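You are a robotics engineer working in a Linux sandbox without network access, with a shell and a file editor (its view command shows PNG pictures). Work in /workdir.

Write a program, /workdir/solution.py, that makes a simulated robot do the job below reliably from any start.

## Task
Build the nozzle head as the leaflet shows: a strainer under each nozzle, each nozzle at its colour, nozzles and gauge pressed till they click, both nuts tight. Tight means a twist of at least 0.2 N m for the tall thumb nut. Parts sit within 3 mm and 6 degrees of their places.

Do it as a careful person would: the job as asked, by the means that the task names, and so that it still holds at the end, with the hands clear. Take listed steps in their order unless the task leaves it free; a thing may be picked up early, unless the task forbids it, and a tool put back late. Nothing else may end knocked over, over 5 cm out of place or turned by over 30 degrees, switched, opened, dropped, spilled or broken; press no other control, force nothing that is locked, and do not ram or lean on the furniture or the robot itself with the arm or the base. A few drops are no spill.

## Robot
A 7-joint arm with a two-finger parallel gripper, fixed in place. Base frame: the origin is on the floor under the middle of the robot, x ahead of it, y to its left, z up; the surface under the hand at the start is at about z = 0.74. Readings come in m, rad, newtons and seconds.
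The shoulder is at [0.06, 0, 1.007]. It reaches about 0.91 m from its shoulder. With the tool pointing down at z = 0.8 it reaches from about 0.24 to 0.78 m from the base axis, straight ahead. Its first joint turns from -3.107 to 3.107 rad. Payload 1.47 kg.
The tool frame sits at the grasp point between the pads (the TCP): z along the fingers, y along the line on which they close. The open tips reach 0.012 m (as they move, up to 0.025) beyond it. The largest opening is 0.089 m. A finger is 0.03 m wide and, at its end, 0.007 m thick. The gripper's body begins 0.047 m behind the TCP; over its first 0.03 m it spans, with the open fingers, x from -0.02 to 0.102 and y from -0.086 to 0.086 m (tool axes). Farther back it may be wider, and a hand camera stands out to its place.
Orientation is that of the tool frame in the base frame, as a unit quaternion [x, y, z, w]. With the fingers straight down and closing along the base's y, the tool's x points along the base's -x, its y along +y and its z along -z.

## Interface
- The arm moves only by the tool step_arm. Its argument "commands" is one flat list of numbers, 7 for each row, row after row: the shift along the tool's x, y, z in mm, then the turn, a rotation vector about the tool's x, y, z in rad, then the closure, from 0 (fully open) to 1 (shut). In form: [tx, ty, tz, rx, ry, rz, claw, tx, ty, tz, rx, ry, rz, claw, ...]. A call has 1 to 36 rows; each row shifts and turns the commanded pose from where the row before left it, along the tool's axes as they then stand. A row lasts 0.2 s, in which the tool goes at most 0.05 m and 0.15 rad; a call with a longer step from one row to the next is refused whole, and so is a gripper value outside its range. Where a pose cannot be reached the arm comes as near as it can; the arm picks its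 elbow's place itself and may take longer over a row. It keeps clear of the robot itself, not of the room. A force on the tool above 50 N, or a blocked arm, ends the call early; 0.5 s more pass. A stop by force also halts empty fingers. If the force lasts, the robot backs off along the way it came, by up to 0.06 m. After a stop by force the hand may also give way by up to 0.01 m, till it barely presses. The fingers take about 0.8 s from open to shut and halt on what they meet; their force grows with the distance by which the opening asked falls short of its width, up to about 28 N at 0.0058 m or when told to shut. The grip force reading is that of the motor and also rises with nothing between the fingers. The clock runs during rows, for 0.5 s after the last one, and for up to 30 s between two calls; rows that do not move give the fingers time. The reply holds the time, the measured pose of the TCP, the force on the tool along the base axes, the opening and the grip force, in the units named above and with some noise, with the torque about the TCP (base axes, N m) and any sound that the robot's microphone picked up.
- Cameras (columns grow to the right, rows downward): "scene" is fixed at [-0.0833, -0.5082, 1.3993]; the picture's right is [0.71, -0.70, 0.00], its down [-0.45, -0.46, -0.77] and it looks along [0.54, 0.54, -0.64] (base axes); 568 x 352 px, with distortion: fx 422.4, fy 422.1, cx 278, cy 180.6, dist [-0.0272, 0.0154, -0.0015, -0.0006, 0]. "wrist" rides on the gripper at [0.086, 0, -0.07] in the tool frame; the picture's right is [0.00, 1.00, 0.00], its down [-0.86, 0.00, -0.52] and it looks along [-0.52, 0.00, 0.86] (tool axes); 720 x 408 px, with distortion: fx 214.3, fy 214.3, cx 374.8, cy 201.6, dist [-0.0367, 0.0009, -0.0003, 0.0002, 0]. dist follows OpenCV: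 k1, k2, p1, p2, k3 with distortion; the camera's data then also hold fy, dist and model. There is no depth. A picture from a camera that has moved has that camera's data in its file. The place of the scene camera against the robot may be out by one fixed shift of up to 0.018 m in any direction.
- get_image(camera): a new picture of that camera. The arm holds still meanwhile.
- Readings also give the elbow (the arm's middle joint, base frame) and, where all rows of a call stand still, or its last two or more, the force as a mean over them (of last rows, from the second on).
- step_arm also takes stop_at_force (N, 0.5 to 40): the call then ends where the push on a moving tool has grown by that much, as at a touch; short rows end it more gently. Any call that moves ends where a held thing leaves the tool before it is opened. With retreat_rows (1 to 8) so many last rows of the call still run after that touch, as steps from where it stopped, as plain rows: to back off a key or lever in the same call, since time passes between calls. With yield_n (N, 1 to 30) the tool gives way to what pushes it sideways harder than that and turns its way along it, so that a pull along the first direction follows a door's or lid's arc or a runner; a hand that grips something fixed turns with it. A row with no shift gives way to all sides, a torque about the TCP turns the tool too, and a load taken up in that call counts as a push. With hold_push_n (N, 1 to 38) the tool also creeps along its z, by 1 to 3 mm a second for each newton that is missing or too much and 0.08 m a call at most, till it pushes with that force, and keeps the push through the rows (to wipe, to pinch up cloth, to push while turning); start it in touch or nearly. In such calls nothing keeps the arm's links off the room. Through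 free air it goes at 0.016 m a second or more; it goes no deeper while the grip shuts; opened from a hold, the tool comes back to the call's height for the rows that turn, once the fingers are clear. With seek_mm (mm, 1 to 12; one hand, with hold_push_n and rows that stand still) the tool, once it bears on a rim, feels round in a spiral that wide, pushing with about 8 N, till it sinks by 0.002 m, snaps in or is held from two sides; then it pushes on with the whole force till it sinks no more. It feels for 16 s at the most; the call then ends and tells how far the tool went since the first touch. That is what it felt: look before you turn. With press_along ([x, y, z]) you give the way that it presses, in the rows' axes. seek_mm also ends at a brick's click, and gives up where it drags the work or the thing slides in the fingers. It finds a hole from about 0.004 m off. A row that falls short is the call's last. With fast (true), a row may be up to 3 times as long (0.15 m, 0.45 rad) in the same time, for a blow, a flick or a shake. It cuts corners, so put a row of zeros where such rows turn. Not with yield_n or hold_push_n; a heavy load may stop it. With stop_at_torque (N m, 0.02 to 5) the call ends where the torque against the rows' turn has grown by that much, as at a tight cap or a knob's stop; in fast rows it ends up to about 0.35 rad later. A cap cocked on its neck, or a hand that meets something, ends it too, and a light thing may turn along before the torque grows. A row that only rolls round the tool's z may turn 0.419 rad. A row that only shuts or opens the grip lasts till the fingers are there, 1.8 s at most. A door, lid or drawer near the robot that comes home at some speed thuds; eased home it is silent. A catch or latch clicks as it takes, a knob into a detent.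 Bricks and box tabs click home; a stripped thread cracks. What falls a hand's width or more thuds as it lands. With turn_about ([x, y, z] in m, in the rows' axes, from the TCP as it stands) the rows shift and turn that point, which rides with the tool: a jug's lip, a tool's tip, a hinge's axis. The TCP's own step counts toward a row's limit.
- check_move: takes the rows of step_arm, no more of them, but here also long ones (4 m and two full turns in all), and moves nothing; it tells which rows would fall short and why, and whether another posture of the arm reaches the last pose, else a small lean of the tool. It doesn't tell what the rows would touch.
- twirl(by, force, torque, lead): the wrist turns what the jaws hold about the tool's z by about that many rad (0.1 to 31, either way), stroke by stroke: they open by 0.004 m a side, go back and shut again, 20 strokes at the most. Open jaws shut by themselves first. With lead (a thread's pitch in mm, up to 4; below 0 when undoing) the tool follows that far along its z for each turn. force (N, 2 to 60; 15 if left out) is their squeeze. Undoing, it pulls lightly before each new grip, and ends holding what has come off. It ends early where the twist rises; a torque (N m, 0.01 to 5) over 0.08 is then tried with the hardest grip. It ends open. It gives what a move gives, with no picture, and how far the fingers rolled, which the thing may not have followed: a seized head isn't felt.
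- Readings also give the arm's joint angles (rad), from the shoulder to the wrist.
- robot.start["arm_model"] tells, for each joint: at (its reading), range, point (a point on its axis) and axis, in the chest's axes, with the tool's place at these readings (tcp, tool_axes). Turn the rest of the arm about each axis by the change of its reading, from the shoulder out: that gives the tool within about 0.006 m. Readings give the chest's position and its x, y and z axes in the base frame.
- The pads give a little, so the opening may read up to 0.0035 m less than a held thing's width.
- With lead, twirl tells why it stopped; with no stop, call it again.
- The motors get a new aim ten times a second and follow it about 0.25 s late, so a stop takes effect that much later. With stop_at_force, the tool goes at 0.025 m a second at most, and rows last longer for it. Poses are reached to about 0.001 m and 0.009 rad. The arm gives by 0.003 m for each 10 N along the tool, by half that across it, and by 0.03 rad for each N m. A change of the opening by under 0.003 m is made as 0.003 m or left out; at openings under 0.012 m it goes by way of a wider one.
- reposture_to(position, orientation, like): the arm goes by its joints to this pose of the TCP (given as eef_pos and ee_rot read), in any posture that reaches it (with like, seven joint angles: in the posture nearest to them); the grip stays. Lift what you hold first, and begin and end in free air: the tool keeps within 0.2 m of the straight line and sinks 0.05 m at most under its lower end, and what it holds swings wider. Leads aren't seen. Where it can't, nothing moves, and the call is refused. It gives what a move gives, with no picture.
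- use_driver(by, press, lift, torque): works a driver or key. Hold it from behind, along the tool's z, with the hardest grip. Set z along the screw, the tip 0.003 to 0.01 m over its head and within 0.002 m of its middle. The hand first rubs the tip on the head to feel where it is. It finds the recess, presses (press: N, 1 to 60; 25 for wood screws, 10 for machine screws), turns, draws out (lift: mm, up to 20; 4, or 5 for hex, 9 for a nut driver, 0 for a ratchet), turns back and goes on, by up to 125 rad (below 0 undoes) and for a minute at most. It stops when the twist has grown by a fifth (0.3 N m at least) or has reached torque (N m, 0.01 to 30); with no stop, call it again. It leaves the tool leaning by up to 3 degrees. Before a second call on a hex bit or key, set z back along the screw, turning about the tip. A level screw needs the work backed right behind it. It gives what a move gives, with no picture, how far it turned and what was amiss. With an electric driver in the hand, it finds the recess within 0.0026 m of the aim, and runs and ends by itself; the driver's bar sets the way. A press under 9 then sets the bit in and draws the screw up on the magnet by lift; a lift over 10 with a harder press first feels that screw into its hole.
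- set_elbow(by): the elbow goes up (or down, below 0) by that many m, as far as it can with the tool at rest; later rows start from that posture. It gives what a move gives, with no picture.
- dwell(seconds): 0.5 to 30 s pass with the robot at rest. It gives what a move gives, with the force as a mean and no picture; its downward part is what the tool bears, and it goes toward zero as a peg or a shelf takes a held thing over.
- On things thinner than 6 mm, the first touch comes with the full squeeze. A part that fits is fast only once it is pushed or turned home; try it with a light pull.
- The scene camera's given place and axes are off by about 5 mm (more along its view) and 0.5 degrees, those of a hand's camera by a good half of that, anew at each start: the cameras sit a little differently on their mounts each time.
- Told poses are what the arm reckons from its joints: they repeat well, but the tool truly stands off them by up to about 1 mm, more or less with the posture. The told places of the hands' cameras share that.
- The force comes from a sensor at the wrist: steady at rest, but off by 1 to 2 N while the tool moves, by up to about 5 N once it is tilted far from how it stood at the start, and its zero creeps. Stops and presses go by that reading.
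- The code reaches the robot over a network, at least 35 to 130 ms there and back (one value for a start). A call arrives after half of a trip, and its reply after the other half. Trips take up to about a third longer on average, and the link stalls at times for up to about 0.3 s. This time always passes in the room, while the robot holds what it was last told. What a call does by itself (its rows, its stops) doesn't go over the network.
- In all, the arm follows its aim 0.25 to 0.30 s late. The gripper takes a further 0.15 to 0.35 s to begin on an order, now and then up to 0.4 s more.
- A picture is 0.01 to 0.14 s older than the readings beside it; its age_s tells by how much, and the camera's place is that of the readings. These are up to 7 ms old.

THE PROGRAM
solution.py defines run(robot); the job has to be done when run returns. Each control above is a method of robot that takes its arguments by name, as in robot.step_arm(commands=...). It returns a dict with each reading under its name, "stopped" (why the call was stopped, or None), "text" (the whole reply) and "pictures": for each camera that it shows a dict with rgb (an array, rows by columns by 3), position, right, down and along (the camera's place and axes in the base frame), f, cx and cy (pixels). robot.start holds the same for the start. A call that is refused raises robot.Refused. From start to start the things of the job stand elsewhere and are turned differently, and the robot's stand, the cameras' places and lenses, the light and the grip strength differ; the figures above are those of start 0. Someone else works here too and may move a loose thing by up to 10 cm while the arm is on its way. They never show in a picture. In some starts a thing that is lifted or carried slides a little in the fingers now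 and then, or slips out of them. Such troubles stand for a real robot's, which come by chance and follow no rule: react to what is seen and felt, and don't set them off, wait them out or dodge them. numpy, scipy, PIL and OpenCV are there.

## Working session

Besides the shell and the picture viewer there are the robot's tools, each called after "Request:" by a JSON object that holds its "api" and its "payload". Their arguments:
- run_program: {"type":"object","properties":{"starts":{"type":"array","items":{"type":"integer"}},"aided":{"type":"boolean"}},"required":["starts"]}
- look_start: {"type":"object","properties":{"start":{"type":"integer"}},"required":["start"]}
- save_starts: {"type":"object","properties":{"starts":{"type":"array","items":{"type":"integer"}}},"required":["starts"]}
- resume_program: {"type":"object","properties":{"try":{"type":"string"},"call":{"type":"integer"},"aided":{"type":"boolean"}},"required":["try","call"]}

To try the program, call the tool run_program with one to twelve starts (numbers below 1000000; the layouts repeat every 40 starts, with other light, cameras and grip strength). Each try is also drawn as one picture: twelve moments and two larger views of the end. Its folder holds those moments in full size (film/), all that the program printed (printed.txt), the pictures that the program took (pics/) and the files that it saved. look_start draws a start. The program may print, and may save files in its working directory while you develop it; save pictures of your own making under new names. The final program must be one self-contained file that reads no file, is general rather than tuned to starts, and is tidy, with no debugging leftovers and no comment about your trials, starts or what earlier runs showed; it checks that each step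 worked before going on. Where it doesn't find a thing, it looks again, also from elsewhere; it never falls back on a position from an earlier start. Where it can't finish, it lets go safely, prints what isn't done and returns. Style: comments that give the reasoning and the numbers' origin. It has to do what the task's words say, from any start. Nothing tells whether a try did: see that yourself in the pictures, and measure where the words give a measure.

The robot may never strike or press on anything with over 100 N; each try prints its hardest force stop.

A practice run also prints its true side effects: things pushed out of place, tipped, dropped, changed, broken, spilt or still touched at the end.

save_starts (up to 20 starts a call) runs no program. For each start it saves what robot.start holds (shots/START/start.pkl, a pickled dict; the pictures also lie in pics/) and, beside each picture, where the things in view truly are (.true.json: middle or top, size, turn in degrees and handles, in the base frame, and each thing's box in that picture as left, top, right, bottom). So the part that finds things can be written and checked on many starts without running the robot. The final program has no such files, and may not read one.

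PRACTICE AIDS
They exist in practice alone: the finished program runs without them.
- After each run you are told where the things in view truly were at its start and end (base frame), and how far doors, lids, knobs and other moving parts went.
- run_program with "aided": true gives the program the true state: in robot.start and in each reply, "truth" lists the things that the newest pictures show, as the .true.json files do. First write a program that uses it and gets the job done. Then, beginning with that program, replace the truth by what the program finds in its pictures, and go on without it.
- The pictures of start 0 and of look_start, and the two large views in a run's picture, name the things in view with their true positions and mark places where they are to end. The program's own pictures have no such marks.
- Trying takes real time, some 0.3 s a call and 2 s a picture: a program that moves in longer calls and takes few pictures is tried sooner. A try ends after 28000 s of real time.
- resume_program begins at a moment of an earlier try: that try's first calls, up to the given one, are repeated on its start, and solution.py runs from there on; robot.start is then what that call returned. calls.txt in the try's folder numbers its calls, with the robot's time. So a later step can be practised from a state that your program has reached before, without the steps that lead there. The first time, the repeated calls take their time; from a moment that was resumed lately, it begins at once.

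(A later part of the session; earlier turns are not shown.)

```bash
cd /workdir && cat src/b_things.py; cat src/c_vision.py
```

```text
# ----------------------------------------------------------------------------------------------
# The things of the job. All sizes were measured in close, calibrated pictures of the hand camera.
# ----------------------------------------------------------------------------------------------

# Steel and a dial are white where they face the lamps above; elsewhere they take on any shade.
TABLE, DARK, GREY, WHITE, RED, GREEN, BLUE, YELLOW, SHADE, ANY, STEEL, DIAL = range(12)
NOZZLE_COLOURS = {"red": RED, "green": GREEN, "blue": BLUE, "yellow": YELLOW}

# The bar's frame: on the table, midway between the ports, x toward the gauge's socket.
PORTS = (-54.0, -18.0, 18.0, 54.0)
STUDS = (-94.0, 94.0)
SOCKET = 146.0
LABEL_Y, LABEL_Z = 22.0, 29.5
HALF_TURN = turn(Z, np.pi)
PORT_SLIPS = shift(np.outer([0, -36, 36], X))  # slid by one port, the bar looks much the same
BAR = Shape(
    box(DARK, (-110, 166), (-36, 36), (0, 6.3)),
    box(SHADE, (-110, 166), (-22, 22), (6.3, 41.4), sharp=False), box(GREY, (-110, 166), (-22, 22), (41.4, 41.5)),
    box(YELLOW, (-126, -110), (-8, 8), (17, 33), sharp=False),
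    box(RED, (-132, -126), (-7, 7), (18, 32), sharp=False),
    rod(YELLOW, 10, 41.5, 59, SOCKET), disc(DARK, 4.7, 59, SOCKET),
    *(solid for x in PORTS for solid in (rod(GREY, 8.3, 41.5, 46.2, x, sharp=False),
                                         disc(WHITE, 8.3, 46.2, x), disc(DARK, 6.25, 46.2, x))),
    *(solid for x in STUDS for solid in (rod(ANY, 7.5, 41.5, 48, x, sharp=False),
                                         rod(ANY, 4, 48, 73, x, sharp=False))))
PLATE = Shape(box(SHADE, (-106, 106), (-18, 18), (0, 7.9), sharp=False), box(DARK, (-106, 106), (-18, 18), (7.9, 8)),
              *(disc(SHADE, 10.75, 8, x) for x in PORTS), *(disc(ANY, 4.5, 8, x) for x in STUDS))
PLATE_ON_BAR = Shape(*PLATE.solids[:2], *(rod(ANY, 11, 0, 35, x, sharp=False) for x in PORTS),
                     *(rod(ANY, 5, 0, 25, x, sharp=False) for x in STUDS))  # its holes are filled
LEAFLET = Shape(box(WHITE, (-210, 210), (0, 3), (0, 297)))  # A3, on its lower edge
LEAFLET_LEAN = turn(X, deg(-27))
LEAFLET_BULK = Shape(box(ANY, (-213, 213), (-3, 175), (0, 300)))  # with the prop behind it
LEAFLET_OUTLINE = np.vstack([np.stack(grid(np.linspace(-216, 216, 15), [0], np.linspace(-3, 303, 11)), 1),
                             np.stack(grid(np.linspace(-216, 216, 15), [175], [88]), 1)])  # and the prop's foot

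# Round parts stand on their frame's origin, the way up in which they are fitted.
STRAINER = Shape(rod(WHITE, 5.8, 0, 4.5), rod(DARK, 5.6, 4.5, 21.5), rod(WHITE, 5.8, 21.5, 26),
                 disc(DARK, 3.7, 0), disc(DARK, 3.7, 26))
# A bright mesh shows as white where it faces the lamps; against something dark, only the top shows.
STRAINER_BRIGHT = Shape(rod(WHITE, 5.8, 0, 26), *STRAINER.solids[3:])
STRAINER_TOP = Shape(rod(ANY, 5.6, 0, 21.5), STRAINER.solids[2], STRAINER.solids[4])
NUT = Shape(rod(YELLOW, 8.3, 0, 15), rod(YELLOW, 13.2, 15, 26), disc(DARK, 4.2, 26), disc(DARK, 4.2, 0))
GAUGE = Shape(rod(YELLOW, 4, 0, 16), rod(YELLOW, 7.5, 16, 23), rod(STEEL, 20, 23, 39),
              disc(DIAL, 19.9, 39, sharp=False), disc(DIAL, 19.9, 23, sharp=False))


def nozzle_shape(colour):
    return Shape(rod(colour, 13, 0, 5.5), rod(colour, 10, 5.5, 28.5), disc(ANY, 8.5, 0),
                 rod(WHITE, 4, 28.5, 35), rod(WHITE, 2.5, 35, 41))


def dots(xs, ys):
    return np.stack(grid(xs, ys), 1).astype(float)


def ring(radius):
    return radius * turn(Z, deg(np.arange(0, 360, 45)))[:, :2, 0]


def blob(colour, z, radius, weight=1.0):
    """Marks for a patch of colour of about that radius, with none of it around."""
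    return [(colour, weight, z, ring(0.6 * radius)), (colour, -weight, z, ring(1.5 * radius + 5))]


# Marks tell Chart.peaks how a thing looks from above: colour, weight, height and points in plan
# about its middle. The bar's hold with or without the plate on it.
BAR_MARKS = [(TABLE, -1, 20, dots(np.linspace(-117, 139, 8), [-20, 20])),
             (TABLE, 1, 0, dots(np.linspace(-117, 139, 6), [-48, 48])),
             (WHITE, 0.5, 40, dots([103, 113, 143], [-15, 15])),
             (YELLOW, 1, 52, dots([123, 135], [-6, 6])), (YELLOW, 0.5, 20, dots([-138, -133], [0]))]
PLATE_MARKS = [(DARK, 1, 14, dots(np.linspace(-100, 100, 11), [-12, 12])),
               (DARK, -0.7, 14, dots(np.linspace(-100, 100, 6), [-25, 25])),
               (DARK, -0.3, 14, dots([-115, 115], [-10, 10]))]
LEAFLET_MARKS = [(TABLE, -1.5, 0, dots(np.linspace(-204, 204, 9), [5, 30, 70])),
                 (TABLE, 1, 0, dots(np.linspace(-204, 204, 9), [-6])),
                 (TABLE, 1, 0, dots([-218, 218], [5, 15, 25]))]


def resting(shape, tilt, height=0.0):
    """A thing tilted by that angle, on a surface that high, with its middle over the origin."""
    pose = turn(Y, tilt) @ shift(-shape.middle)
    return shift((height - shape.lowest(pose)) * Z) @ pose


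@dataclass(eq=False)
class Thing:
    name: str
    shape: Shape
    marks: list = ()            # one set for each way in which it can show on a chart
    rests: list = ()            # the poses in which it comes to rest
    propped: list = ()          # poses in which it may roughly lie if it falls on something
    standing: tuple = ()        # how it can look when it stands, if not just like its shape
    lying: tuple = ()           # and when it lies
    reversible: bool = False    # whether its two ends are alike
    sure: float = 0.4           # the least score that counts as seen from near by
    width: float = 0.0          # between the pads
    shank: tuple = ()           # the stretch of its axis where it is that wide
    floor: float = 1.5          # the fingers keep above this height on it while it is fitted
    slant: float = 0.0          # how far the hand may lean while it is fitted
    topple: float = -1.0        # up to this tilt it rights itself when let go on the table
    seat_z: float = 0.0         # its height on the bar once fitted
    entry: float = 0.0          # how far above that it can first touch
    block: float = 0.0          # the height of the block in which it may stand
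    pose: np.ndarray = None     # where it was last seen
    seat: np.ndarray = None     # its place in the bar's frame
    offered: bool = False       # whether it has been brought down to its seat, or fell near the bar
    fumbled: bool = False       # whether the last grasp of it failed
    pinched: bool = False       # whether a pinch was the last means tried to get it clear
    fitted: bool = False

    def looks(self, pose):
        return (self.standing if is_upright(pose) else self.lying) or (self.shape,)

    def extent(self, ways):
        """How far it stands out from its middle in each of these directions."""
        ways = ways @ self.pose[:3, :3]
        return self.shape.extent(ways) - ways @ self.shape.middle

    @property
    def is_round(self):
        return self.shape.round.all()

    @property
    def is_polished(self):
        return STEEL in self.shape.colour

    @property
    def is_stowed(self):
        """Whether it stands in its block or lies on its rest."""
        return is_upright(self.pose) and 5 < self.level < 13

    @property
    def middle(self):
        return carry(self.pose, self.shape.middle[None])[0]

    @property
    def parking_tilts(self):
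        """The tilts at which it may be let go on the table."""
        standing = np.unique(np.linspace(-self.topple, self.topple, 13)) if self.topple >= 0 else []
        lying = [np.arccos(rest[2, 2]) for rest in self.rests if not is_upright(rest)]
        if any(rest[2, 2] < -0.99 for rest in self.rests):
            lying += [deg(100), deg(110)]  # from its head it cannot be turned farther; it falls on its side
        return [*standing, *lying, *np.negative(lying)]

    @property
    def level(self):
        """The height of its lowest point."""
        return self.shape.lowest(self.pose)

    @property
    def spot(self):
        """The level frame on the table under its middle."""
        return shift(self.middle * (X + Y)) @ turn(Z, heading(self.pose[:3, 1]) - np.pi / 2)


def rests(shape, *tilts):
    return [resting(shape, deg(tilt)) for tilt in tilts]


# A strainer stands on the table or 8 mm up in its block, and the gauge's block holds it as high.
# The odd tilts are those at which two rims touch the table. A part topples when its middle passes
# over the rim of its foot: 24 degrees for a strainer, 27 for a nut, 35 for a nozzle, and the
# gauge on its thin stem at once; a third is kept in hand.

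def new_strainer():
    marks = [blob(WHITE, 26, 5.8) + blob(TABLE, 14, 5, -0.5),                   # standing on the table
             blob(WHITE, 34, 5.8) + [(DARK, 0.4, 16, ring(16))],                # in its block
             blob(TABLE, 6, 7, -1)]                                             # lying
    return Thing("strainer", STRAINER, marks, rests(STRAINER, 0, 90) + [resting(STRAINER, 0, 8)],
                 standing=(STRAINER, STRAINER_TOP), lying=(STRAINER, STRAINER_BRIGHT), reversible=True, sure=0.35,
                 width=11.6, shank=(0, 26), floor=15, slant=deg(36), topple=deg(16), seat_z=34, entry=12, block=16)


def new_nozzle(name):
    shape = nozzle_shape(NOZZLE_COLOURS[name])
    return Thing(name + " nozzle", shape, [blob(NOZZLE_COLOURS[name], 14, 11)], rests(shape, 0, 97), sure=0.5,
                 width=20, shank=(5.5, 28.5), topple=deg(23), seat_z=42.3, entry=18)


def new_plate():
    return Thing("keeper plate", PLATE, [PLATE_MARKS], [resting(PLATE, 0, 12), resting(PLATE, 0)],
                 propped=rests(PLATE, -20, -8, 8, 20) + [resting(PLATE, 0, 25)], sure=0.3,
                 width=36, shank=(0, 8), floor=-3, slant=deg(11), topple=0.0, seat_z=48, entry=26)


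def new_nut():
    return Thing("thumb nut", NUT, [blob(YELLOW, 20, 13)], rests(NUT, 0, 73, 90, 180), sure=0.5,
                 width=26.4, shank=(15, 26), floor=5, topple=deg(18), seat_z=56, entry=17)


def new_gauge():
    return Thing("gauge", GAUGE, [blob(WHITE, 40, 18), blob(WHITE, 26, 14)],
                 rests(GAUGE, 0, 55.5, 90, 180) + [resting(GAUGE, 0, 8)], sure=0.4,
                 width=40, shank=(23, 39), slant=deg(59), seat_z=46, entry=13, block=22)

# ----------------------------------------------------------------------------------------------
# Seeing
# ----------------------------------------------------------------------------------------------

# Typical RGB against the table's, where there is one. Only the direction of the change across an
# edge is used.
SWATCHES = np.array([(1, 1, 1), (0.25, 0.28, 0.38), (0.95, 1.05, 1.35), (1.3, 1.4, 1.7), (1.1, 0.3, 0.3),
                     (0.25, 0.7, 0.45), (0.2, 0.5, 1.2), (1.2, 0.95, 0.35), (0.15, 0.1, 0.03), *[(np.nan,) * 3] * 3])


def tone_of(rgb):
    """For each pixel: log(R/G), log(B/G) and its log brightness."""
    logs = np.log(rgb.astype(np.float32) + 4)  # the 4 keeps grain in the blacks from looking coloured
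    return np.stack([logs[..., 0] - logs[..., 1], logs[..., 2] - logs[..., 1], logs.mean(-1)], -1)


def ramp(values, zero, one):
    return np.clip((values - zero) / (one - zero), 0, 1)


def colours_of(red, blue, light):
    """How much each pixel is of each colour, from 0 to 1. The three parts of the tone come less
    the table's, which takes out the camera's cast and exposure. The ramps span the gaps between
    the tones that the parts show, lit and shaded. Brass pales where it is brightly lit."""
    lit = ramp(light, -2.4, -1.9)
    white = ramp(light + 2 * blue, 0.05, 0.35) * ramp(blue, -0.02, 0.05) * ramp(np.abs(red), 0.3, 0.2)
    return {TABLE: (ramp(np.abs(red - 0.01), 0.10, 0.05) * ramp(np.abs(blue + 0.04), 0.14, 0.09)
                    * ramp(np.abs(light + 0.2), 0.7, 0.45)),
            DARK: ramp(light, -0.25, -0.85),
            WHITE: white,
            RED: ramp(red, 0.4, 0.7) * ramp(blue, -1.4, -1.0) * lit,
            GREEN: ramp(red, -0.25, -0.45) * ramp(blue, 0.25, 0.1) * lit,
            BLUE: ramp(blue, 0.33, 0.5) * ramp(red, -0.1, -0.25) * lit,
            YELLOW: (ramp(0.5 * light - blue, 0.17, 0.33) * ramp(blue, -0.04, -0.12)
                     * ramp(np.abs(red - 0.15), 0.35, 0.25))}


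def sample(image, pixels):
    """The image at any array of pixel positions; 0 outside it."""
    flat = np.clip(pixels, -9, 9999).astype(np.float32).reshape(-1, pixels.shape[-2], 2)
    values = cv2.remap(image, flat, None, cv2.INTER_LINEAR)
    return values.reshape(pixels.shape[:-1] + image.shape[2:]).astype(np.float32)


class Camera:
    """What all pictures of the hand camera share: its true seat on the mount, and the table's hue."""

    def __init__(self):
        self.mount, self.table_hue, self.table_light = np.eye(4), None, None

    def learn_table(self, views):
        """The table is the yellowest of the large areas: start among the pixels with least blue
        and move to the nearest peak of hues."""
        tones = np.concatenate([tone_of(view.rgb[::4, ::4])[view.clear[::4, ::4] > 0] for view in views])
        hues = tones[tones[:, 2] > 4.3, :2]
        self.table_hue = np.median(hues[hues[:, 1] < np.percentile(hues[:, 1], 25)], 0)
        for _ in range(10):
            self.table_hue = hues[length(hues - self.table_hue) < 0.05].mean(0)
        self.table_light = np.median(tones[length(tones[:, :2] - self.table_hue) < 0.04, 2])


class View:
    """One picture, undistorted and split into colours. `blind` holds spheres that block the view."""

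    def __init__(self, camera, picture, blind):
        self.camera = camera
        self.lens = np.array([[picture["f"], 0, picture["cx"]], [0, picture["fy"], picture["cy"]], [0, 0, 1.0]])
        self.told = shift(from_base(picture["position"]))
        self.told[:3, :3] = np.array([picture["right"], picture["down"], picture["along"]]).T
        height, width = picture["rgb"].shape[:2]
        maps = cv2.initUndistortRectifyMap(self.lens, np.array(picture["dist"]), None, self.lens,
                                           (width, height), cv2.CV_32FC1)
        self.rgb = cv2.remap(picture["rgb"], *maps, cv2.INTER_CUBIC)

        self.clear = np.zeros((height, width), np.uint8)
        self.clear[2:int(0.85 * height), 2:-2] = 255  # the gripper's body fills the last rows
        for *centre, radius in blind[carry(inverse(self.pose), blind[:, :3])[:, 2] > 15]:
            self.hide(centre + (radius + 2.5) * BALL)
        self.past_hand = self.clear.copy()

    @cached_property
    def colours(self):
        """The share of each colour in each pixel. The exposure is read off the table."""
        camera, tone = self.camera, tone_of(self.rgb)
        tone[..., :2] -= camera.table_hue
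        on_table = (length(tone[..., :2]) < 0.04) & (np.abs(tone[..., 2] - camera.table_light) < 0.5)
        tone[..., 2] -= np.median(tone[on_table, 2]) if on_table.mean() > 0.05 else camera.table_light
        return {colour: (255 * share).astype(np.uint8) for colour, share in colours_of(*cv2.split(tone)).items()}
< truncated lines 285-321 >
...project(carry(pose, points + 0.1 * tangents)) - pixels
        along /= length(along)[:, None] + 1e-9
        normals = along[:, ::-1] * [1, -1]
        normals *= np.sign(((self.project(carry(pose, points + across)) - pixels) * normals).sum(1))[:, None]
        steps = np.arange(-reach - 1, reach + 1.01, 0.5)
        line = pixels[:, None] + steps[:, None] * normals[:, None]
        profile = sum(sample(self.rgb, line + k * along[:, None]) for k in (-1, 0, 1)) / 3
        rise = profile[:, 2:] - profile[:, :-2]
        slope = (rise * (change / length(change)[:, None])[:, None]).sum(2)
        slope = np.where(np.isnan(slope), length(rise), slope)
        left, middle, right, steps = slope[:, :-2], slope[:, 1:-1], slope[:, 2:], steps[2:-2]
        peaks = np.where((middle >= left) & (middle > right), middle, 0)
        best = np.arange(len(points)), (peaks * np.exp(-0.5 * (steps / reach) ** 2)).argmax(1)
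        bend = np.minimum(left[best] - 2 * middle[best] + right[best], -1e-6)
        offsets = steps[best[1]] + np.clip(0.25 * (left[best] - right[best]) / bend, -0.5, 0.5)
        # Grain alone gives slopes of a few grey levels a pixel; a clean edge gives 30 and more.
        return points, normals, pixels + offsets[:, None] * normals, np.clip((peaks[best] - 6) / 24, 0, 1)


BALL = np.array([d / length(np.array(d)) for d in itertools.product((-1, 0, 1), repeat=3) if any(d)])
WIDE_REACHES = (8, 6, 4, 3, 2, 1.5, 1.5)


def refine(shape, pose, views, reaches=(4, 3, 2, 1.5, 1.5), also=None):
    """Slides and turns a thing on the table until its edges lie on those in the pictures (robust
    Gauss-Newton). It can also fit the thing's height and "tilt", or the camera's "mount". Gives a
    score and the pose. The score is the share of the edges that were found within a pixel, taken in
    the direction in which it is least: a long thing that is slid along itself still matches most."""
    camera, pivot = views[0].camera, carry(pose, shape.middle[None])[0]
    more = {None: [], "tilt": [1, 1, 10, 0.15, 0.1, 0.01], "mount": [4, 4, 4, 0.01, 0.01, 0.01]}[also]
    spread = np.array([5, 5, max(0.05, 5 / shape.radius), *more])
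    first_mount, values = camera.mount, np.zeros(len(spread))

    def unpack(values):
        moved, change = nudge(pivot, *values[:3]) @ pose, np.eye(4)
        if also:
            change[:3, 3], change[:3, :3] = values[3:6], Rotation.from_rotvec(values[6:]).as_matrix()
        return (moved @ change, first_mount) if also == "tilt" else (moved, first_mount @ change)

    def misses(values):
        moved, mount = unpack(values)
        return np.concatenate([((view.project(carry(moved, points), mount) - pixels) * normals).sum(1)
                               for view, (points, normals, pixels, _) in zip(views, marks)])

    for reach in reaches:
        marks = [view.edges(shape, unpack(values)[0], reach) for view in views]
        strength, miss = np.concatenate([mark[3] for mark in marks]), misses(values)
        rates = np.array([(misses(values + 0.01 * unit) - miss) / 0.01 for unit in np.diag(spread)]).T
        step = np.zeros(len(spread))
        for softness in reach * np.array([2, 1, 0.5, 0.3, 0.3, 0.3, 0.3]):
            weights = strength / (1 + ((miss + rates @ step) / softness) ** 2) ** 2
            step = np.linalg.solve((rates.T * weights) @ rates + np.eye(len(spread)),
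                                   -(rates.T * weights) @ miss - values / spread)
        values = values + step * spread
        camera.mount = unpack(values)[1]
    found = (strength > 0.2) & (np.abs(misses(values)) < 1)
    moves = rates[:, :2 if shape.round.all() else 3]
    # The 250 stands for about ten more edges that were not found, so that a few prove nothing.
    shares = np.linalg.solve(moves.T @ moves + 250 * np.eye(moves.shape[1]), (moves.T * found) @ moves)
    return np.linalg.eigvals(shares).real.min(), unpack(values)[0]


def template(shape, eye, up):
    """How a round part stands out, seen from the eye: points in its frame and, for each colour,
    weights that are positive on its solids of that colour and negative just around them."""
    sight = shape.middle - eye
    across = np.cross(sight, Z + 1e-4 * X)
    axes = np.array([across, np.cross(across, sight)])
    axes /= length(axes)[:, None]
    half = np.abs((shape.frame - shape.middle) @ axes.T).max(0) + 3
    spacing = np.sqrt(half.prod() * 4 / 1100)
    u, v = (np.arange(-h, h, spacing) for h in half)
    points = shape.middle + np.stack(grid(u, v), 1) @ axes
    solid, depth = shape.cast(eye, points - eye)
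    colour = np.append(shape.colour, TABLE)[solid]
    shiny = colour >= STEEL
    if shiny.any():
        hits = eye + (points[shiny] - eye) * depth[shiny, None]
        colour[shiny] = np.where(shape.distance(hits + up) > 0.4, WHITE, ANY)
    solid[colour == ANY] = -1
    weights, total = {}, 1e-6
    for index in np.unique(solid[solid >= 0]):
        inside = solid == index
        own = colour[inside][0]
        near = cv2.dilate(inside.reshape(len(u), -1).astype(np.uint8), np.ones((5, 5), np.uint8)).ravel() > 0
        around = near & (colour != own) & (colour != ANY)
        # By the root of the area, so that a tip or a hole still has a say beside a large body.
        say = np.sqrt(inside.sum())
        weights[own] = weights.get(own, 0) + say * (inside / inside.sum() - around / max(around.sum(), 1))
        total += say
    return points, {colour: w / total for colour, w in weights.items()}


def likeness(shape, pose, view, moves):
    """How well the picture shows the part in its pose, after each of some small moves; 1 at best."""
    points, weights = template(shape, place(inverse(pose) @ view.pose), pose[2, :3])
    pixels = view.project(carry(moves @ pose, points))
    return sum((sample(view.colours[colour], pixels) @ w for colour, w in weights.items()), np.zeros(len(moves))) / 255


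def align(part, pose, views, steps, rise=False):
    """Climbs to the best mean likeness by sliding the part, turning it if it lies and, with rise,
    raising or lowering it. Of three views the worst is left out, as something may be in the way."""
    shape, score = part.shape, 0.0
    for step in steps:
        spread = step * np.array([-1, 0, 1])
        dx, dy, dz, dyaw = grid(spread, spread, spread if rise else [0],
                                [0] if is_upright(pose) else spread / shape.radius)
        moves = shift(np.outer(dz, Z)) @ nudge(carry(pose, shape.middle[None])[0], dx, dy, dyaw)
        scores = np.array([[likeness(look, pose, view, moves) for view in views] for look in part.looks(pose)])
        scores = np.sort(scores, 1)[:, int(len(views) == 3):].mean(1).max(0)
        score, pose = scores.max(), moves[scores.argmax()] @ pose
    return score, pose


def settle(part, pose, views, rise=False):
    """The score and pose of a round part that should show within a few mm of that pose. Colours
    alone tell little about polished steel, so there the edges have half the say."""
    score, pose = align(part, pose, views, (2, 2, 1, 1, 0.5, 0.5, 0.25), rise)
    if part.is_polished:
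        share, pose = refine(part.shape, pose, views)
        score = (score + share) / 2
    return score, pose


def best_views(views, points, count):
    """The nearest views that show these points well."""
    shares = np.array([view.sees(points).mean() for view in views])
    costs = np.array([length(place(view.pose) - points.mean(0)) for view in views]) / (shares + 1e-3) ** 3
    return [views[k] for k in np.argsort(costs)[:count] if shares[k] > 0.1 and costs[k] < 4 * costs.min()]


def best_of(finds):
    return max(finds, key=lambda find: find[0])


def recognise(thing, guess, views):
    """The best account of the pictures near a guess, over all the ways in which the thing can
    rest: a score and a pose. The guess is a level frame under the thing's middle. If it lies above
    the table, the height is fitted too, and that freedom costs some of the score."""
    shape, raised = thing.shape, guess[2, 3] > 1
    views = best_views(views, carry(guess @ thing.rests[0], shape.frame), 3 + thing.is_polished)
    if not views:
        return 0.0, guess @ thing.rests[0]
    if not thing.is_round:
        finals = [refine(look, guess @ rest, views, WIDE_REACHES)
                  for rest in thing.rests for look in thing.looks(guess)]
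        if raised or best_of(finals)[0] < 0.5:
            for propped in thing.propped:
                score, pose = refine(shape, guess @ propped, views, (14, 10, *WIDE_REACHES), "tilt")
                finals.append((score - 0.15, pose))
        return best_of(finals)
    finals, strides = [], shape.radius / np.array([4, 4, 4, 8, 12])
    for rest in thing.rests:
        yaws = [0.0] if is_upright(rest) else deg(np.arange(0, 180 if thing.reversible else 360, 30))
        tries = sorted((align(thing, guess @ turn(Z, yaw) @ rest, views, strides) for yaw in yaws),
                       key=lambda find: -find[0])
        finals += [settle(thing, pose, views, raised) for _, pose in tries[:2]]
    score, pose = best_of(finals)
    return score - 0.1 * raised, pose


def follow(thing, pose, view):
    """The score and pose of a thing that should show within a few mm of that pose."""
    if thing.is_round and not thing.is_polished:
        return settle(thing, pose, [view])
    return best_of(refine(look, pose, [view]) for look in thing.looks(pose))


def seat_score(part, pose, view):
    """How well the picture shows a part on the bar in just that pose."""
    if part.shape is STRAINER:
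        # An empty port has the same colours as a strainer's end. Only the strainer has its white ring
        # all round so small a hole, and at least twice as bright as that.
        ends = shift(np.stack(grid(*[np.arange(-1.5, 1.6, 0.5)] * 2, [26]), 1)) @ pose
        hole, rim = (tone_of(sample(view.rgb, view.project(carry(ends, np.c_[ring(radius), np.zeros(8)]))))[..., 2]
                     for radius in (2, 4.75))
        return part.sure * (rim - hole).min(1).max() / np.log(2)
    score, seen = follow(part, pose, view) if part.is_round else refine(PLATE_ON_BAR, pose, [view], (2, 1.5, 1.5))
    return score * (length((place(seen) - place(pose))[:2]) < 2.5)


def calibrate(poses, views):
    """Seen from all sides, the bar tells how the camera truly sits on the hand. Of the poses that
    the bar may have, the one that fits best is kept. Gives its score and that pose."""
    camera, fits = views[0].camera, []
    for pose in poses:
        camera.mount = np.eye(4)
        fits.append((*refine(BAR, pose, views, WIDE_REACHES, "mount"), camera.mount))
    score, pose, camera.mount = best_of(fits)
    return score, pose


def read_labels(bar, views):
    """The colours of the labels on the bar's flank, port by port, or None if they are in doubt."""
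    votes = np.zeros((len(PORTS), len(NOZZLE_COLOURS)))
    for view, side in itertools.product(views, (-1, 1)):
        eye = place(inverse(bar.pose) @ view.pose)
        for port, x in enumerate(PORTS):
            if side * eye[1] - LABEL_Y > 0.15 * length(eye - x * X):
                patch = np.stack(grid(x + np.arange(-10, 11, 2), [side * LABEL_Y], LABEL_Z + np.arange(-3, 4)), 1)
                points = carry(bar.pose, patch)
                votes[port] += [(sample(view.colours[colour], view.project(points)) * view.sees(points)).mean() / 255
                                for colour in NOZZLE_COLOURS.values()]
    orders = sorted(itertools.permutations(range(len(PORTS))), key=lambda order: -np.trace(votes[:, order]))
    best, next_best = (np.trace(votes[:, order]) for order in orders[:2])
    return [list(NOZZLE_COLOURS)[k] for k in orders[0]] if best - next_best > 0.3 + 0.1 * best else None


class Chart:
    """Pictures laid over each other on level planes. What truly lies in a plane falls on the same
    cell in all of them; the rest is smeared."""
    CELL = 2.5
    LOW, HIGH = np.array([-300.0, -750.0]), np.array([950.0, 950.0])
    SIZE = tuple(((HIGH - LOW) / CELL).astype(int))

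    def __init__(self, views):
        self.views, self.layers = views, {}

    @classmethod
    def spots(cls, rows, columns):
        return np.stack([cls.LOW[0] + cls.CELL * columns, cls.LOW[1] + cls.CELL * rows, 0.0 * rows], -1)

    @classmethod
    def cells(cls, points):
        return (points[..., :2] - cls.LOW) / cls.CELL

    @classmethod
    def warp(cls, view, image, z):
        plane = np.array([[cls.CELL, 0, cls.LOW[0]], [0, cls.CELL, cls.LOW[1]], [0, 0, z], [0, 0, 1]])
        to_pixel = view.lens @ inverse(view.pose)[:3] @ plane
        warped = cv2.warpPerspective(image, to_pixel, cls.SIZE, flags=cv2.INTER_LINEAR | cv2.WARP_INVERSE_MAP)
        return warped.astype(np.float32) / 255

    @classmethod
    def nearness(cls, view):
        """How much a view has to say about each cell: most under the camera, nothing behind it."""
        x, y = (cls.LOW[k] + cls.CELL * np.arange(cls.SIZE[k], dtype=np.float32) - view.pose[k, 3] for k in (0, 1))
        x, y, height = x[None].astype(np.float32), y[:, None].astype(np.float32), float(view.pose[2, 3])
        a, b, c = view.pose[:3, 2].tolist()
        return (a * x + b * y > c * height) * (200 ** 2 / (x * x + y * y + height ** 2)) ** 2

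    def layer(self, colour, z):
        if (colour, z) not in self.layers:
            total, weight = 0.0, 1e-4
            for view in self.views:
                say = self.warp(view, view.clear, z) * self.nearness(view)
                total, weight = total + say * self.warp(view, view.colours[colour], z), weight + say
            self.layers[colour, z] = total / weight
        return self.layers[colour, z]

    def peaks(self, marks, floor, allowed, count, apart, yaws):
        """The best of the allowed places for a thing with these marks, as level frames on a floor
        of that height."""
        best, best_yaw = np.full(self.SIZE[::-1], -9, np.float32), np.zeros(self.SIZE[::-1])
        pad = int(max(length(points).max() for *_, points in marks) / self.CELL) + 2
        padded = [np.pad(cv2.blur(self.layer(colour, floor + z), (3, 3)), pad) * (weight / len(points))
                  for colour, weight, z, points in marks]
        for yaw in yaws:
            score = np.zeros_like(best)
            for layer, (*_, points) in zip(padded, marks):
                for i, j in pad + np.round(points @ turn(Z, yaw)[:2, :2].T / self.CELL).astype(int):
                    score += layer[j:j + self.SIZE[1], i:i + self.SIZE[0]]
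            best_yaw[score > best] = yaw
            best = np.maximum(best, score)
        best[~allowed], found = -9, []
        while len(found) < count and best.max() > 0.1:
            row, column = np.unravel_index(best.argmax(), best.shape)
            found.append(shift(self.spots(row, column) + floor * Z) @ turn(Z, best_yaw[row, column]))
            cv2.circle(best, (int(column), int(row)), int(apart / self.CELL), -9, -1)
        return found
```

```bash
cd /workdir && sed -n 85,128p src/c_vision.py; cat dev.py; cat lg.sh; cat wrap.py
```

```text
        camera, tone = self.camera, tone_of(self.rgb)
        tone[..., :2] -= camera.table_hue
        on_table = (length(tone[..., :2]) < 0.04) & (np.abs(tone[..., 2] - camera.table_light) < 0.5)
        tone[..., 2] -= np.median(tone[on_table, 2]) if on_table.mean() > 0.05 else camera.table_light
        return {colour: (255 * share).astype(np.uint8) for colour, share in colours_of(*cv2.split(tone)).items()}

    @property
    def pose(self):
        return self.told @ self.camera.mount

    def project(self, points, mount=None):
        local = carry(inverse(self.pose if mount is None else self.told @ mount), points) @ self.lens.T
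        return local[..., :2] / np.maximum(local[..., 2:], 1e-3)

    def hide(self, points):
        """Rules out the pixels that a convex body with these points covers."""
        ahead = points[carry(inverse(self.pose), points)[:, 2] > 12]
        if len(ahead) > 2:
            cv2.fillConvexPoly(self.clear, cv2.convexHull(self.project(ahead).astype(np.int32)), 0)

    def sees(self, points):
        return sample(self.clear, self.project(points)) / 255

    def edges(self, shape, pose, reach):
        """Looks for the shape's visible colour edges within `reach` pixels of where they should be.
        Gives the shape's points, the picture's normals and pixels for them, and weights."""
        eye = place(inverse(pose) @ self.pose)
        points, tangents = shape.edges(eye, 1.5)
        across = np.cross(points - eye, tangents)
        across *= 0.5 / length(across)[:, None]
        before, after = (shape.cast(eye, points + side * across - eye)[0] for side in (-1, 1))
        colour = np.append(shape.colour, TABLE)
        keep = (colour[before] != colour[after]) & (colour[before] != ANY) & (colour[after] != ANY)
        keep &= shape.cast(eye, points - eye)[1] > 1 - 1.0 / length(points - eye)
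        keep &= sample(self.past_hand, self.project(carry(pose, points))) > 254
        if keep.sum() < 2:
            return np.zeros((0, 3)), np.zeros((0, 2)), np.zeros((0, 2)), np.zeros(0)
        points, tangents, across = points[keep], tangents[keep], across[keep]
        change = SWATCHES[colour[after[keep]]] - SWATCHES[colour[before[keep]]]

        pixels = self.project(carry(pose, points))
        along = self.project(carry(pose, points + 0.1 * tangents)) - pixels
        along /= length(along)[:, None] + 1e-9
        normals = along[:, ::-1] * [1, -1]
import pickle,glob,time,json
src=''.join(open(f).read() for f in sorted(glob.glob('/workdir/src/[a-f]_*.py')))
open('/tmp/all.py','w').write(src)
exec(compile(src,'/tmp/all.py','exec'))
from mont import mont
np.set_printoptions(suppress=True,linewidth=170,precision=2)
T0=pickle.load(open('/workdir/truth0.pkl','rb'))
def blind(pose,gap):
    S=hand_spheres(gap); return np.c_[carry(pose,S[:,:3]),S[:,3]]
def load(s,run='016'):
    D=pickle.load(open(f'/workdir/runs/{run}_start{s}/survey.pkl','rb'))['views']
    cam=Camera()
    V=[View(cam,d['pic'],blind(d['pose'],d['gap'])) for d in D]
    for v,d in zip(V,D): v.tag=d['tag']
    cam.learn_table([v for v in V if v.tag=='s1'])
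    return cam,V
def tpose(t,shape=None):
    R=turn(Z,deg(t['yaw']))@turn(Y,deg(t['tilt'])); c=from_base(t['centre'])
    if 'manifold' in t['name']: c[2]=0; return shift(c)@R@shift([-17,0,0])
    if t['name']=='leaflet': return shift(c)@turn(Z,deg(t['yaw']))@shift([0,-94,-133])@LEAFLET_LEAN
    return shift(c)@R@shift(-shape.middle)
def draw_edges(v,shape,pose,sc=2,reach=1.5):
    im=cv2.resize(v.rgb[...,::-1],None,fx=sc,fy=sc,interpolation=cv2.INTER_CUBIC)
    P,n,q,w=v.edges(shape,pose,reach); u=v.project(carry(pose,P))
    for a,b,ww,nn in zip(u,q,w,n): cv2.circle(im,tuple(int(k) for k in (a+.5)*sc),1,(0,255,0) if ww>0.2 and abs((a-b)@nn)<.6 else (0,0,255),-1)
    lo=np.maximum(u.min(0)-15,0)*sc; hi=(u.max(0)+15)*sc
    return im[int(lo[1]):int(hi[1]),int(lo[0]):int(hi[0])]
class Rec:
    def __init__(s,run):
        s.dir=f'/workdir/runs/{run}'
        s.R=[r for r in pickle.load(open(s.dir+'/rec.pkl','rb')) if not isinstance(r[2],str)]
        s.cam=Camera(); s.pics=[n for n,r in enumerate(s.R) if r[0]=='get_image']
        s.cam.learn_table([s.view(n) for n in s.pics[:10]])
        near=[s.view(n) for n in s.pics[10:14]]; b=s.truth(s.pics[10],'manifold')
        if b: s.cal=calibrate([tpose(b[0])],near)
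    def state(s,n):
        while 'eef_pos' not in s.R[n][2]: n-=1
        r=s.R[n][2]; P=shift(from_base(r['eef_pos'])); P[:3,:3]=Rotation.from_quat(r['ee_rot']).as_matrix(); return P,r['finger_gap']*1000
    def view(s,n):
        p=dict(s.R[n][2]['pictures']['wrist']); p['rgb']=cv2.imdecode(p['rgb'],1); v=View(s.cam,p,blind(*s.state(n))); v.n=n; return v
    def truth(s,n,name): return [t for t in s.R[n][2].get('truth',[]) if name in t['name'] and 'block' not in t['name'] and 'rest' not in t['name']]
def crop(v,c,half=45,sc=3,shape=None,pose=None,layer=None):
    u=v.project(np.asarray(c,float)[None])[0]; src=v.rgb[...,::-1] if layer is None else np.dstack([v.colours[k] for k in layer])
    im=cv2.warpAffine(np.ascontiguousarray(src),np.array([[sc,0,-(u[0]-half)*sc],[0,sc,-(u[1]-half)*sc]]),(2*half*sc,)*2,flags=cv2.INTER_CUBIC)
    if shape is not None:
        eye=place(inverse(pose)@v.pose); P,_=shape.edges(eye,2.5); P=P[shape.cast(eye,P-eye)[1]>1-1/length(P-eye)]
        for a in v.project(carry(pose,P)): cv2.circle(im,tuple(int(round(k)) for k in (a-u+half)*sc),1,(255,0,255),-1)
    return im
def survey(run):
    r=Rec(run); w=World(); L=open(r.dir+'/log.txt').read().splitlines()
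    n1,n2,n3=[int(next(l for l in L if k in l)[1:4]) for k in ('sightings leaflet','calib','sightings keeper')]
    r.cam.mount=np.eye(4)
    s1=[r.view(n) for n in r.pics if n<=n1]; near=[r.view(n) for n in r.pics if n1<n<=n2]; s2=[r.view(n) for n in r.pics if n2<n<=n3]
    ch=Chart(s1); w.map_table(ch)
    for th in (w.leaflet,w.bar): th.pose=w.sightings(th,ch)[0][1]
    for v in near: v.hide(carry(w.leaflet.pose,LEAFLET_OUTLINE))
    sc,w.bar.pose=calibrate(w.bar.pose@PORT_SLIPS,near)
    r.lsc,w.leaflet.pose=recognise(w.leaflet,w.leaflet.pose@inverse(LEAFLET_LEAN),s1); w.easel.pose=w.leaflet.pose
    r.sheet=carry(w.leaflet.pose,LEAFLET_OUTLINE)
    for v in s1+near+s2: v.hide(r.sheet)
    ch=Chart(s1+near+s2); w.map_table(ch); r.T={}; r.n3=n3
    for n in r.pics:
        if n<=n3:
            for t in r.R[n][2].get('truth',[]): r.T[t['name'],tuple(np.round(t['centre'],2))]=t
    r.T=list(r.T.values())
    return r,w,ch
def ortho(ch,z=0):
    tot,wt=0,1e-4
    for v in ch.views:
        say=(ch.warp(v,v.clear,z)*ch.nearness(v))[...,None]; tot=tot+say*ch.warp(v,v.rgb,z); wt=wt+say
    return (255*tot/wt)[...,::-1].astype(np.uint8).copy()
#!/bin/bash
# lg.sh run_start 'regex to start at' nlines [occurrence]
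f=$(ls -d /workdir/runs/$1*/ | head -1)log.txt
awk -v p="$2" -v n="${3:-30}" -v o="${4:-1}" '$0~p{c++} c>=o&&k<n{print;k++}' $f | sed -e "s/stopped in row //; s/the force on the tool changed by as much as was asked//; s/; the commanded pose now lies on the row's line, as far along as the tool got//; s/step_arm {'stop_at_force': \([0-9]*\)}/stop\1/; s/  */ /g" | cut -c1-${W:-175}

# ---- dev wrapper ----
import pickle as _pk, time as _tm, traceback as _tb
_LOG=[]; _REC=[]; _ST={'n':0,'t':0.0,'truth':[], 'job':None}
def _log(*a):
    _LOG.append(f"[{_ST['n']:3d} {_ST['t']:5.0f}s] "+' '.join(str(x) for x in a))
class _Proxy:
    def __init__(s,r):
        s.r=r; s.start=r.start; s.Refused=r.Refused; _REC.append(('start',{},s.strip(r.start)))
    def strip(s,rep):
        rep=dict(rep); 
        if rep.get('pictures'): rep['pictures']={k:{**v,'rgb':cv2.imencode('.png',v['rgb'])[1]} for k,v in rep['pictures'].items() if k=='wrist'}
        return rep
    def __getattr__(s,name):
        def f(**kw):
            try: rep=getattr(s.r,name)(**kw)
            except s.Refused as e:
                _REC.append((name,kw,str(e))); _log('REFUSED',name,e); raise
            _ST['n']+=1; _ST['t']=rep.get('t',_ST['t'])
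            if name=='get_image': _ST['truth']=rep.get('truth',[])
            _REC.append((name,kw,s.strip(rep) if name=='get_image' else {k:v for k,v in rep.items() if k!='pictures'}))
            h=re.findall(r'heard:.*',rep['text'])
            if name=='twirl' or rep.get('stopped') or h or 'hold_push_n' in kw:
                _log('   ',name,{k:v for k,v in kw.items() if k in('stop_at_force','hold_push_n','seek_mm')},'|',re.sub(r'stopped in |the force on the tool changed by as much as was asked|; the commanded pose.*','',str(rep.get('stopped')))[:110],h,'z %.1f gap %.1f F'%(rep['eef_pos'][2]*1000-740,rep['finger_gap']*1000),np.round(rep['force'],0), *([rep.get('fingers rolled'),rep.get('strokes'),'j7 %.1f'%rep['joint angles'][6]] if name=='twirl' else []))
            return rep
        return f
def _err(thing,pose):
    m=carry(pose,thing.shape.middle[None])[0]; key={'bar':'manifold bar'}.get(thing.name,thing.name)
    c=[t for t in _ST['truth'] if key in t['name'] and 'block' not in t['name'] and 'rest' not in t['name']]
    s='at %s tilt %.0f'%(m.round(0),np.degrees(np.arccos(np.clip(pose[2,2],-1,1))))
    if not c: return s
    t=min(c,key=lambda t:length(from_base(t['centre'])-m))
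    return s+' err %s ttilt %s'%((m-from_base(t['centre'])).round(1),t['tilt'])+('' if thing.is_round and is_upright(pose) else ' dyaw %.1f'%np.degrees(wrap(heading(pose[:3,1])-np.pi/2-deg(t['yaw']))))
def _lean(P): return int(round(np.degrees(np.arctan2(-P[2,0],-P[2,2]))))
def _spy(owner,name,after=None,before=None):
    g=globals(); f=getattr(owner,name) if owner else g[name]
    def w(*a,**k):
        if before: before(*a,**k)
        r=f(*a,**k)
        if after: after(r,*a,**k)
        return r
    setattr(owner,name,w) if owner else g.__setitem__(name,w)
_Q={'q':0}
_spy(World,'sightings',before=lambda *a,**k:_Q.update(q=1),after=lambda r,w,t,*a,**k:(_Q.update(q=0),_log('sightings',t.name,[(round(float(s),2),*carry(p,t.shape.middle[None])[0].round().astype(int).tolist()) for s,p in r[:7]])))
_spy(None,'recognise',after=lambda r,t,*a:_Q['q'] or _log('recognise',t.name,'f%d'%a[0][2,3],'%.2f'%r[0],_err(t,r[1])))
_spy(None,'seat_score',before=lambda *a:_Q.update(q=1),after=lambda *a:_Q.update(q=0))
_spy(None,'follow',after=lambda r,t,p,v:_Q['q'] or _log('  follow',t.name,'%.2f'%r[0],'moved',(carry(r[1],t.shape.middle[None])-carry(p,t.shape.middle[None]))[0].round(1),_err(t,r[1])))
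_spy(None,'read_labels',after=lambda r,*a:_log('labels',r))
_spy(None,'calibrate',after=lambda r,p,v:_log('calib %.2f'%r[0],place(v[0].camera.mount).round(1),'moved',(place(r[1])-place(p[0])).round(0)))
_spy(Planner,'lifting',after=lambda r,*a:_log('  lift',r.round(0)))
_spy(Job,'tighten',before=lambda j,p:_log('  tighten'))
for _n in ('plan_fitting','plan_staging'):
    _spy(Planner,_n,after=lambda r,*a,_n=_n:_log(_n,'%.1f'%r[0],r[1] and (_lean(r[1].pick),_lean(r[1].goal@r[1].grip))))
_spy(Job,'fit',before=lambda j,p:_log('=====',p.name,p.seat[0,3]))
_spy(Job,'recover',before=lambda j:_log('recover'))
_spy(Job,'work_in',before=lambda j,p,above,**k:_log('  touch above %.1f'%above()),after=lambda r,j,p,above,**k:_log('  after seek above %.1f'%above()))
_spy(Job,'height_on_seat',after=lambda r,j,p:(_log('height_on_seat',p.name,p.seat[0,3],r,_SS),_SS.clear()))
_spy(Job,'shove',before=lambda j,p,*a:_log('SHOVE',p.name))
_spy(Planner,'plan_pinch',after=lambda r,*a:_log('PINCH %.1f'%r[0],r[1] and (round(r[1].width),_lean(r[1].pick))))
_SS=[]
_spy(None,'seat_score',after=lambda r,*a:_SS.append(round(float(r),2)))
_spy(Job,'regrasp',before=lambda j,p,h:_log('REGRASP',p.name,h))
_spy(World,'refresh',before=lambda *a:_log('  refresh'))
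_spy(Job,'let_go',before=lambda j,*a,**k:_log('  let go'))
_print=print
def print(*a): _log('!!!',*a); _print(*a)
_run=run
def run(robot):
    t0=_tm.time(); c0=_tm.process_time()
    try: _run(_Proxy(robot))
    except Exception: _log(_tb.format_exc()); _print(_tb.format_exc()[-600:])
    finally:
        _print('calls',_ST['n'],'sim %.0f real %.0f cpu %.0f'%(_ST['t'],_tm.time()-t0,_tm.process_time()-c0))
        open('log.txt','w').write('\n'.join(_LOG)+'\n'); _pk.dump(_REC,open('rec.pkl','wb'))
```

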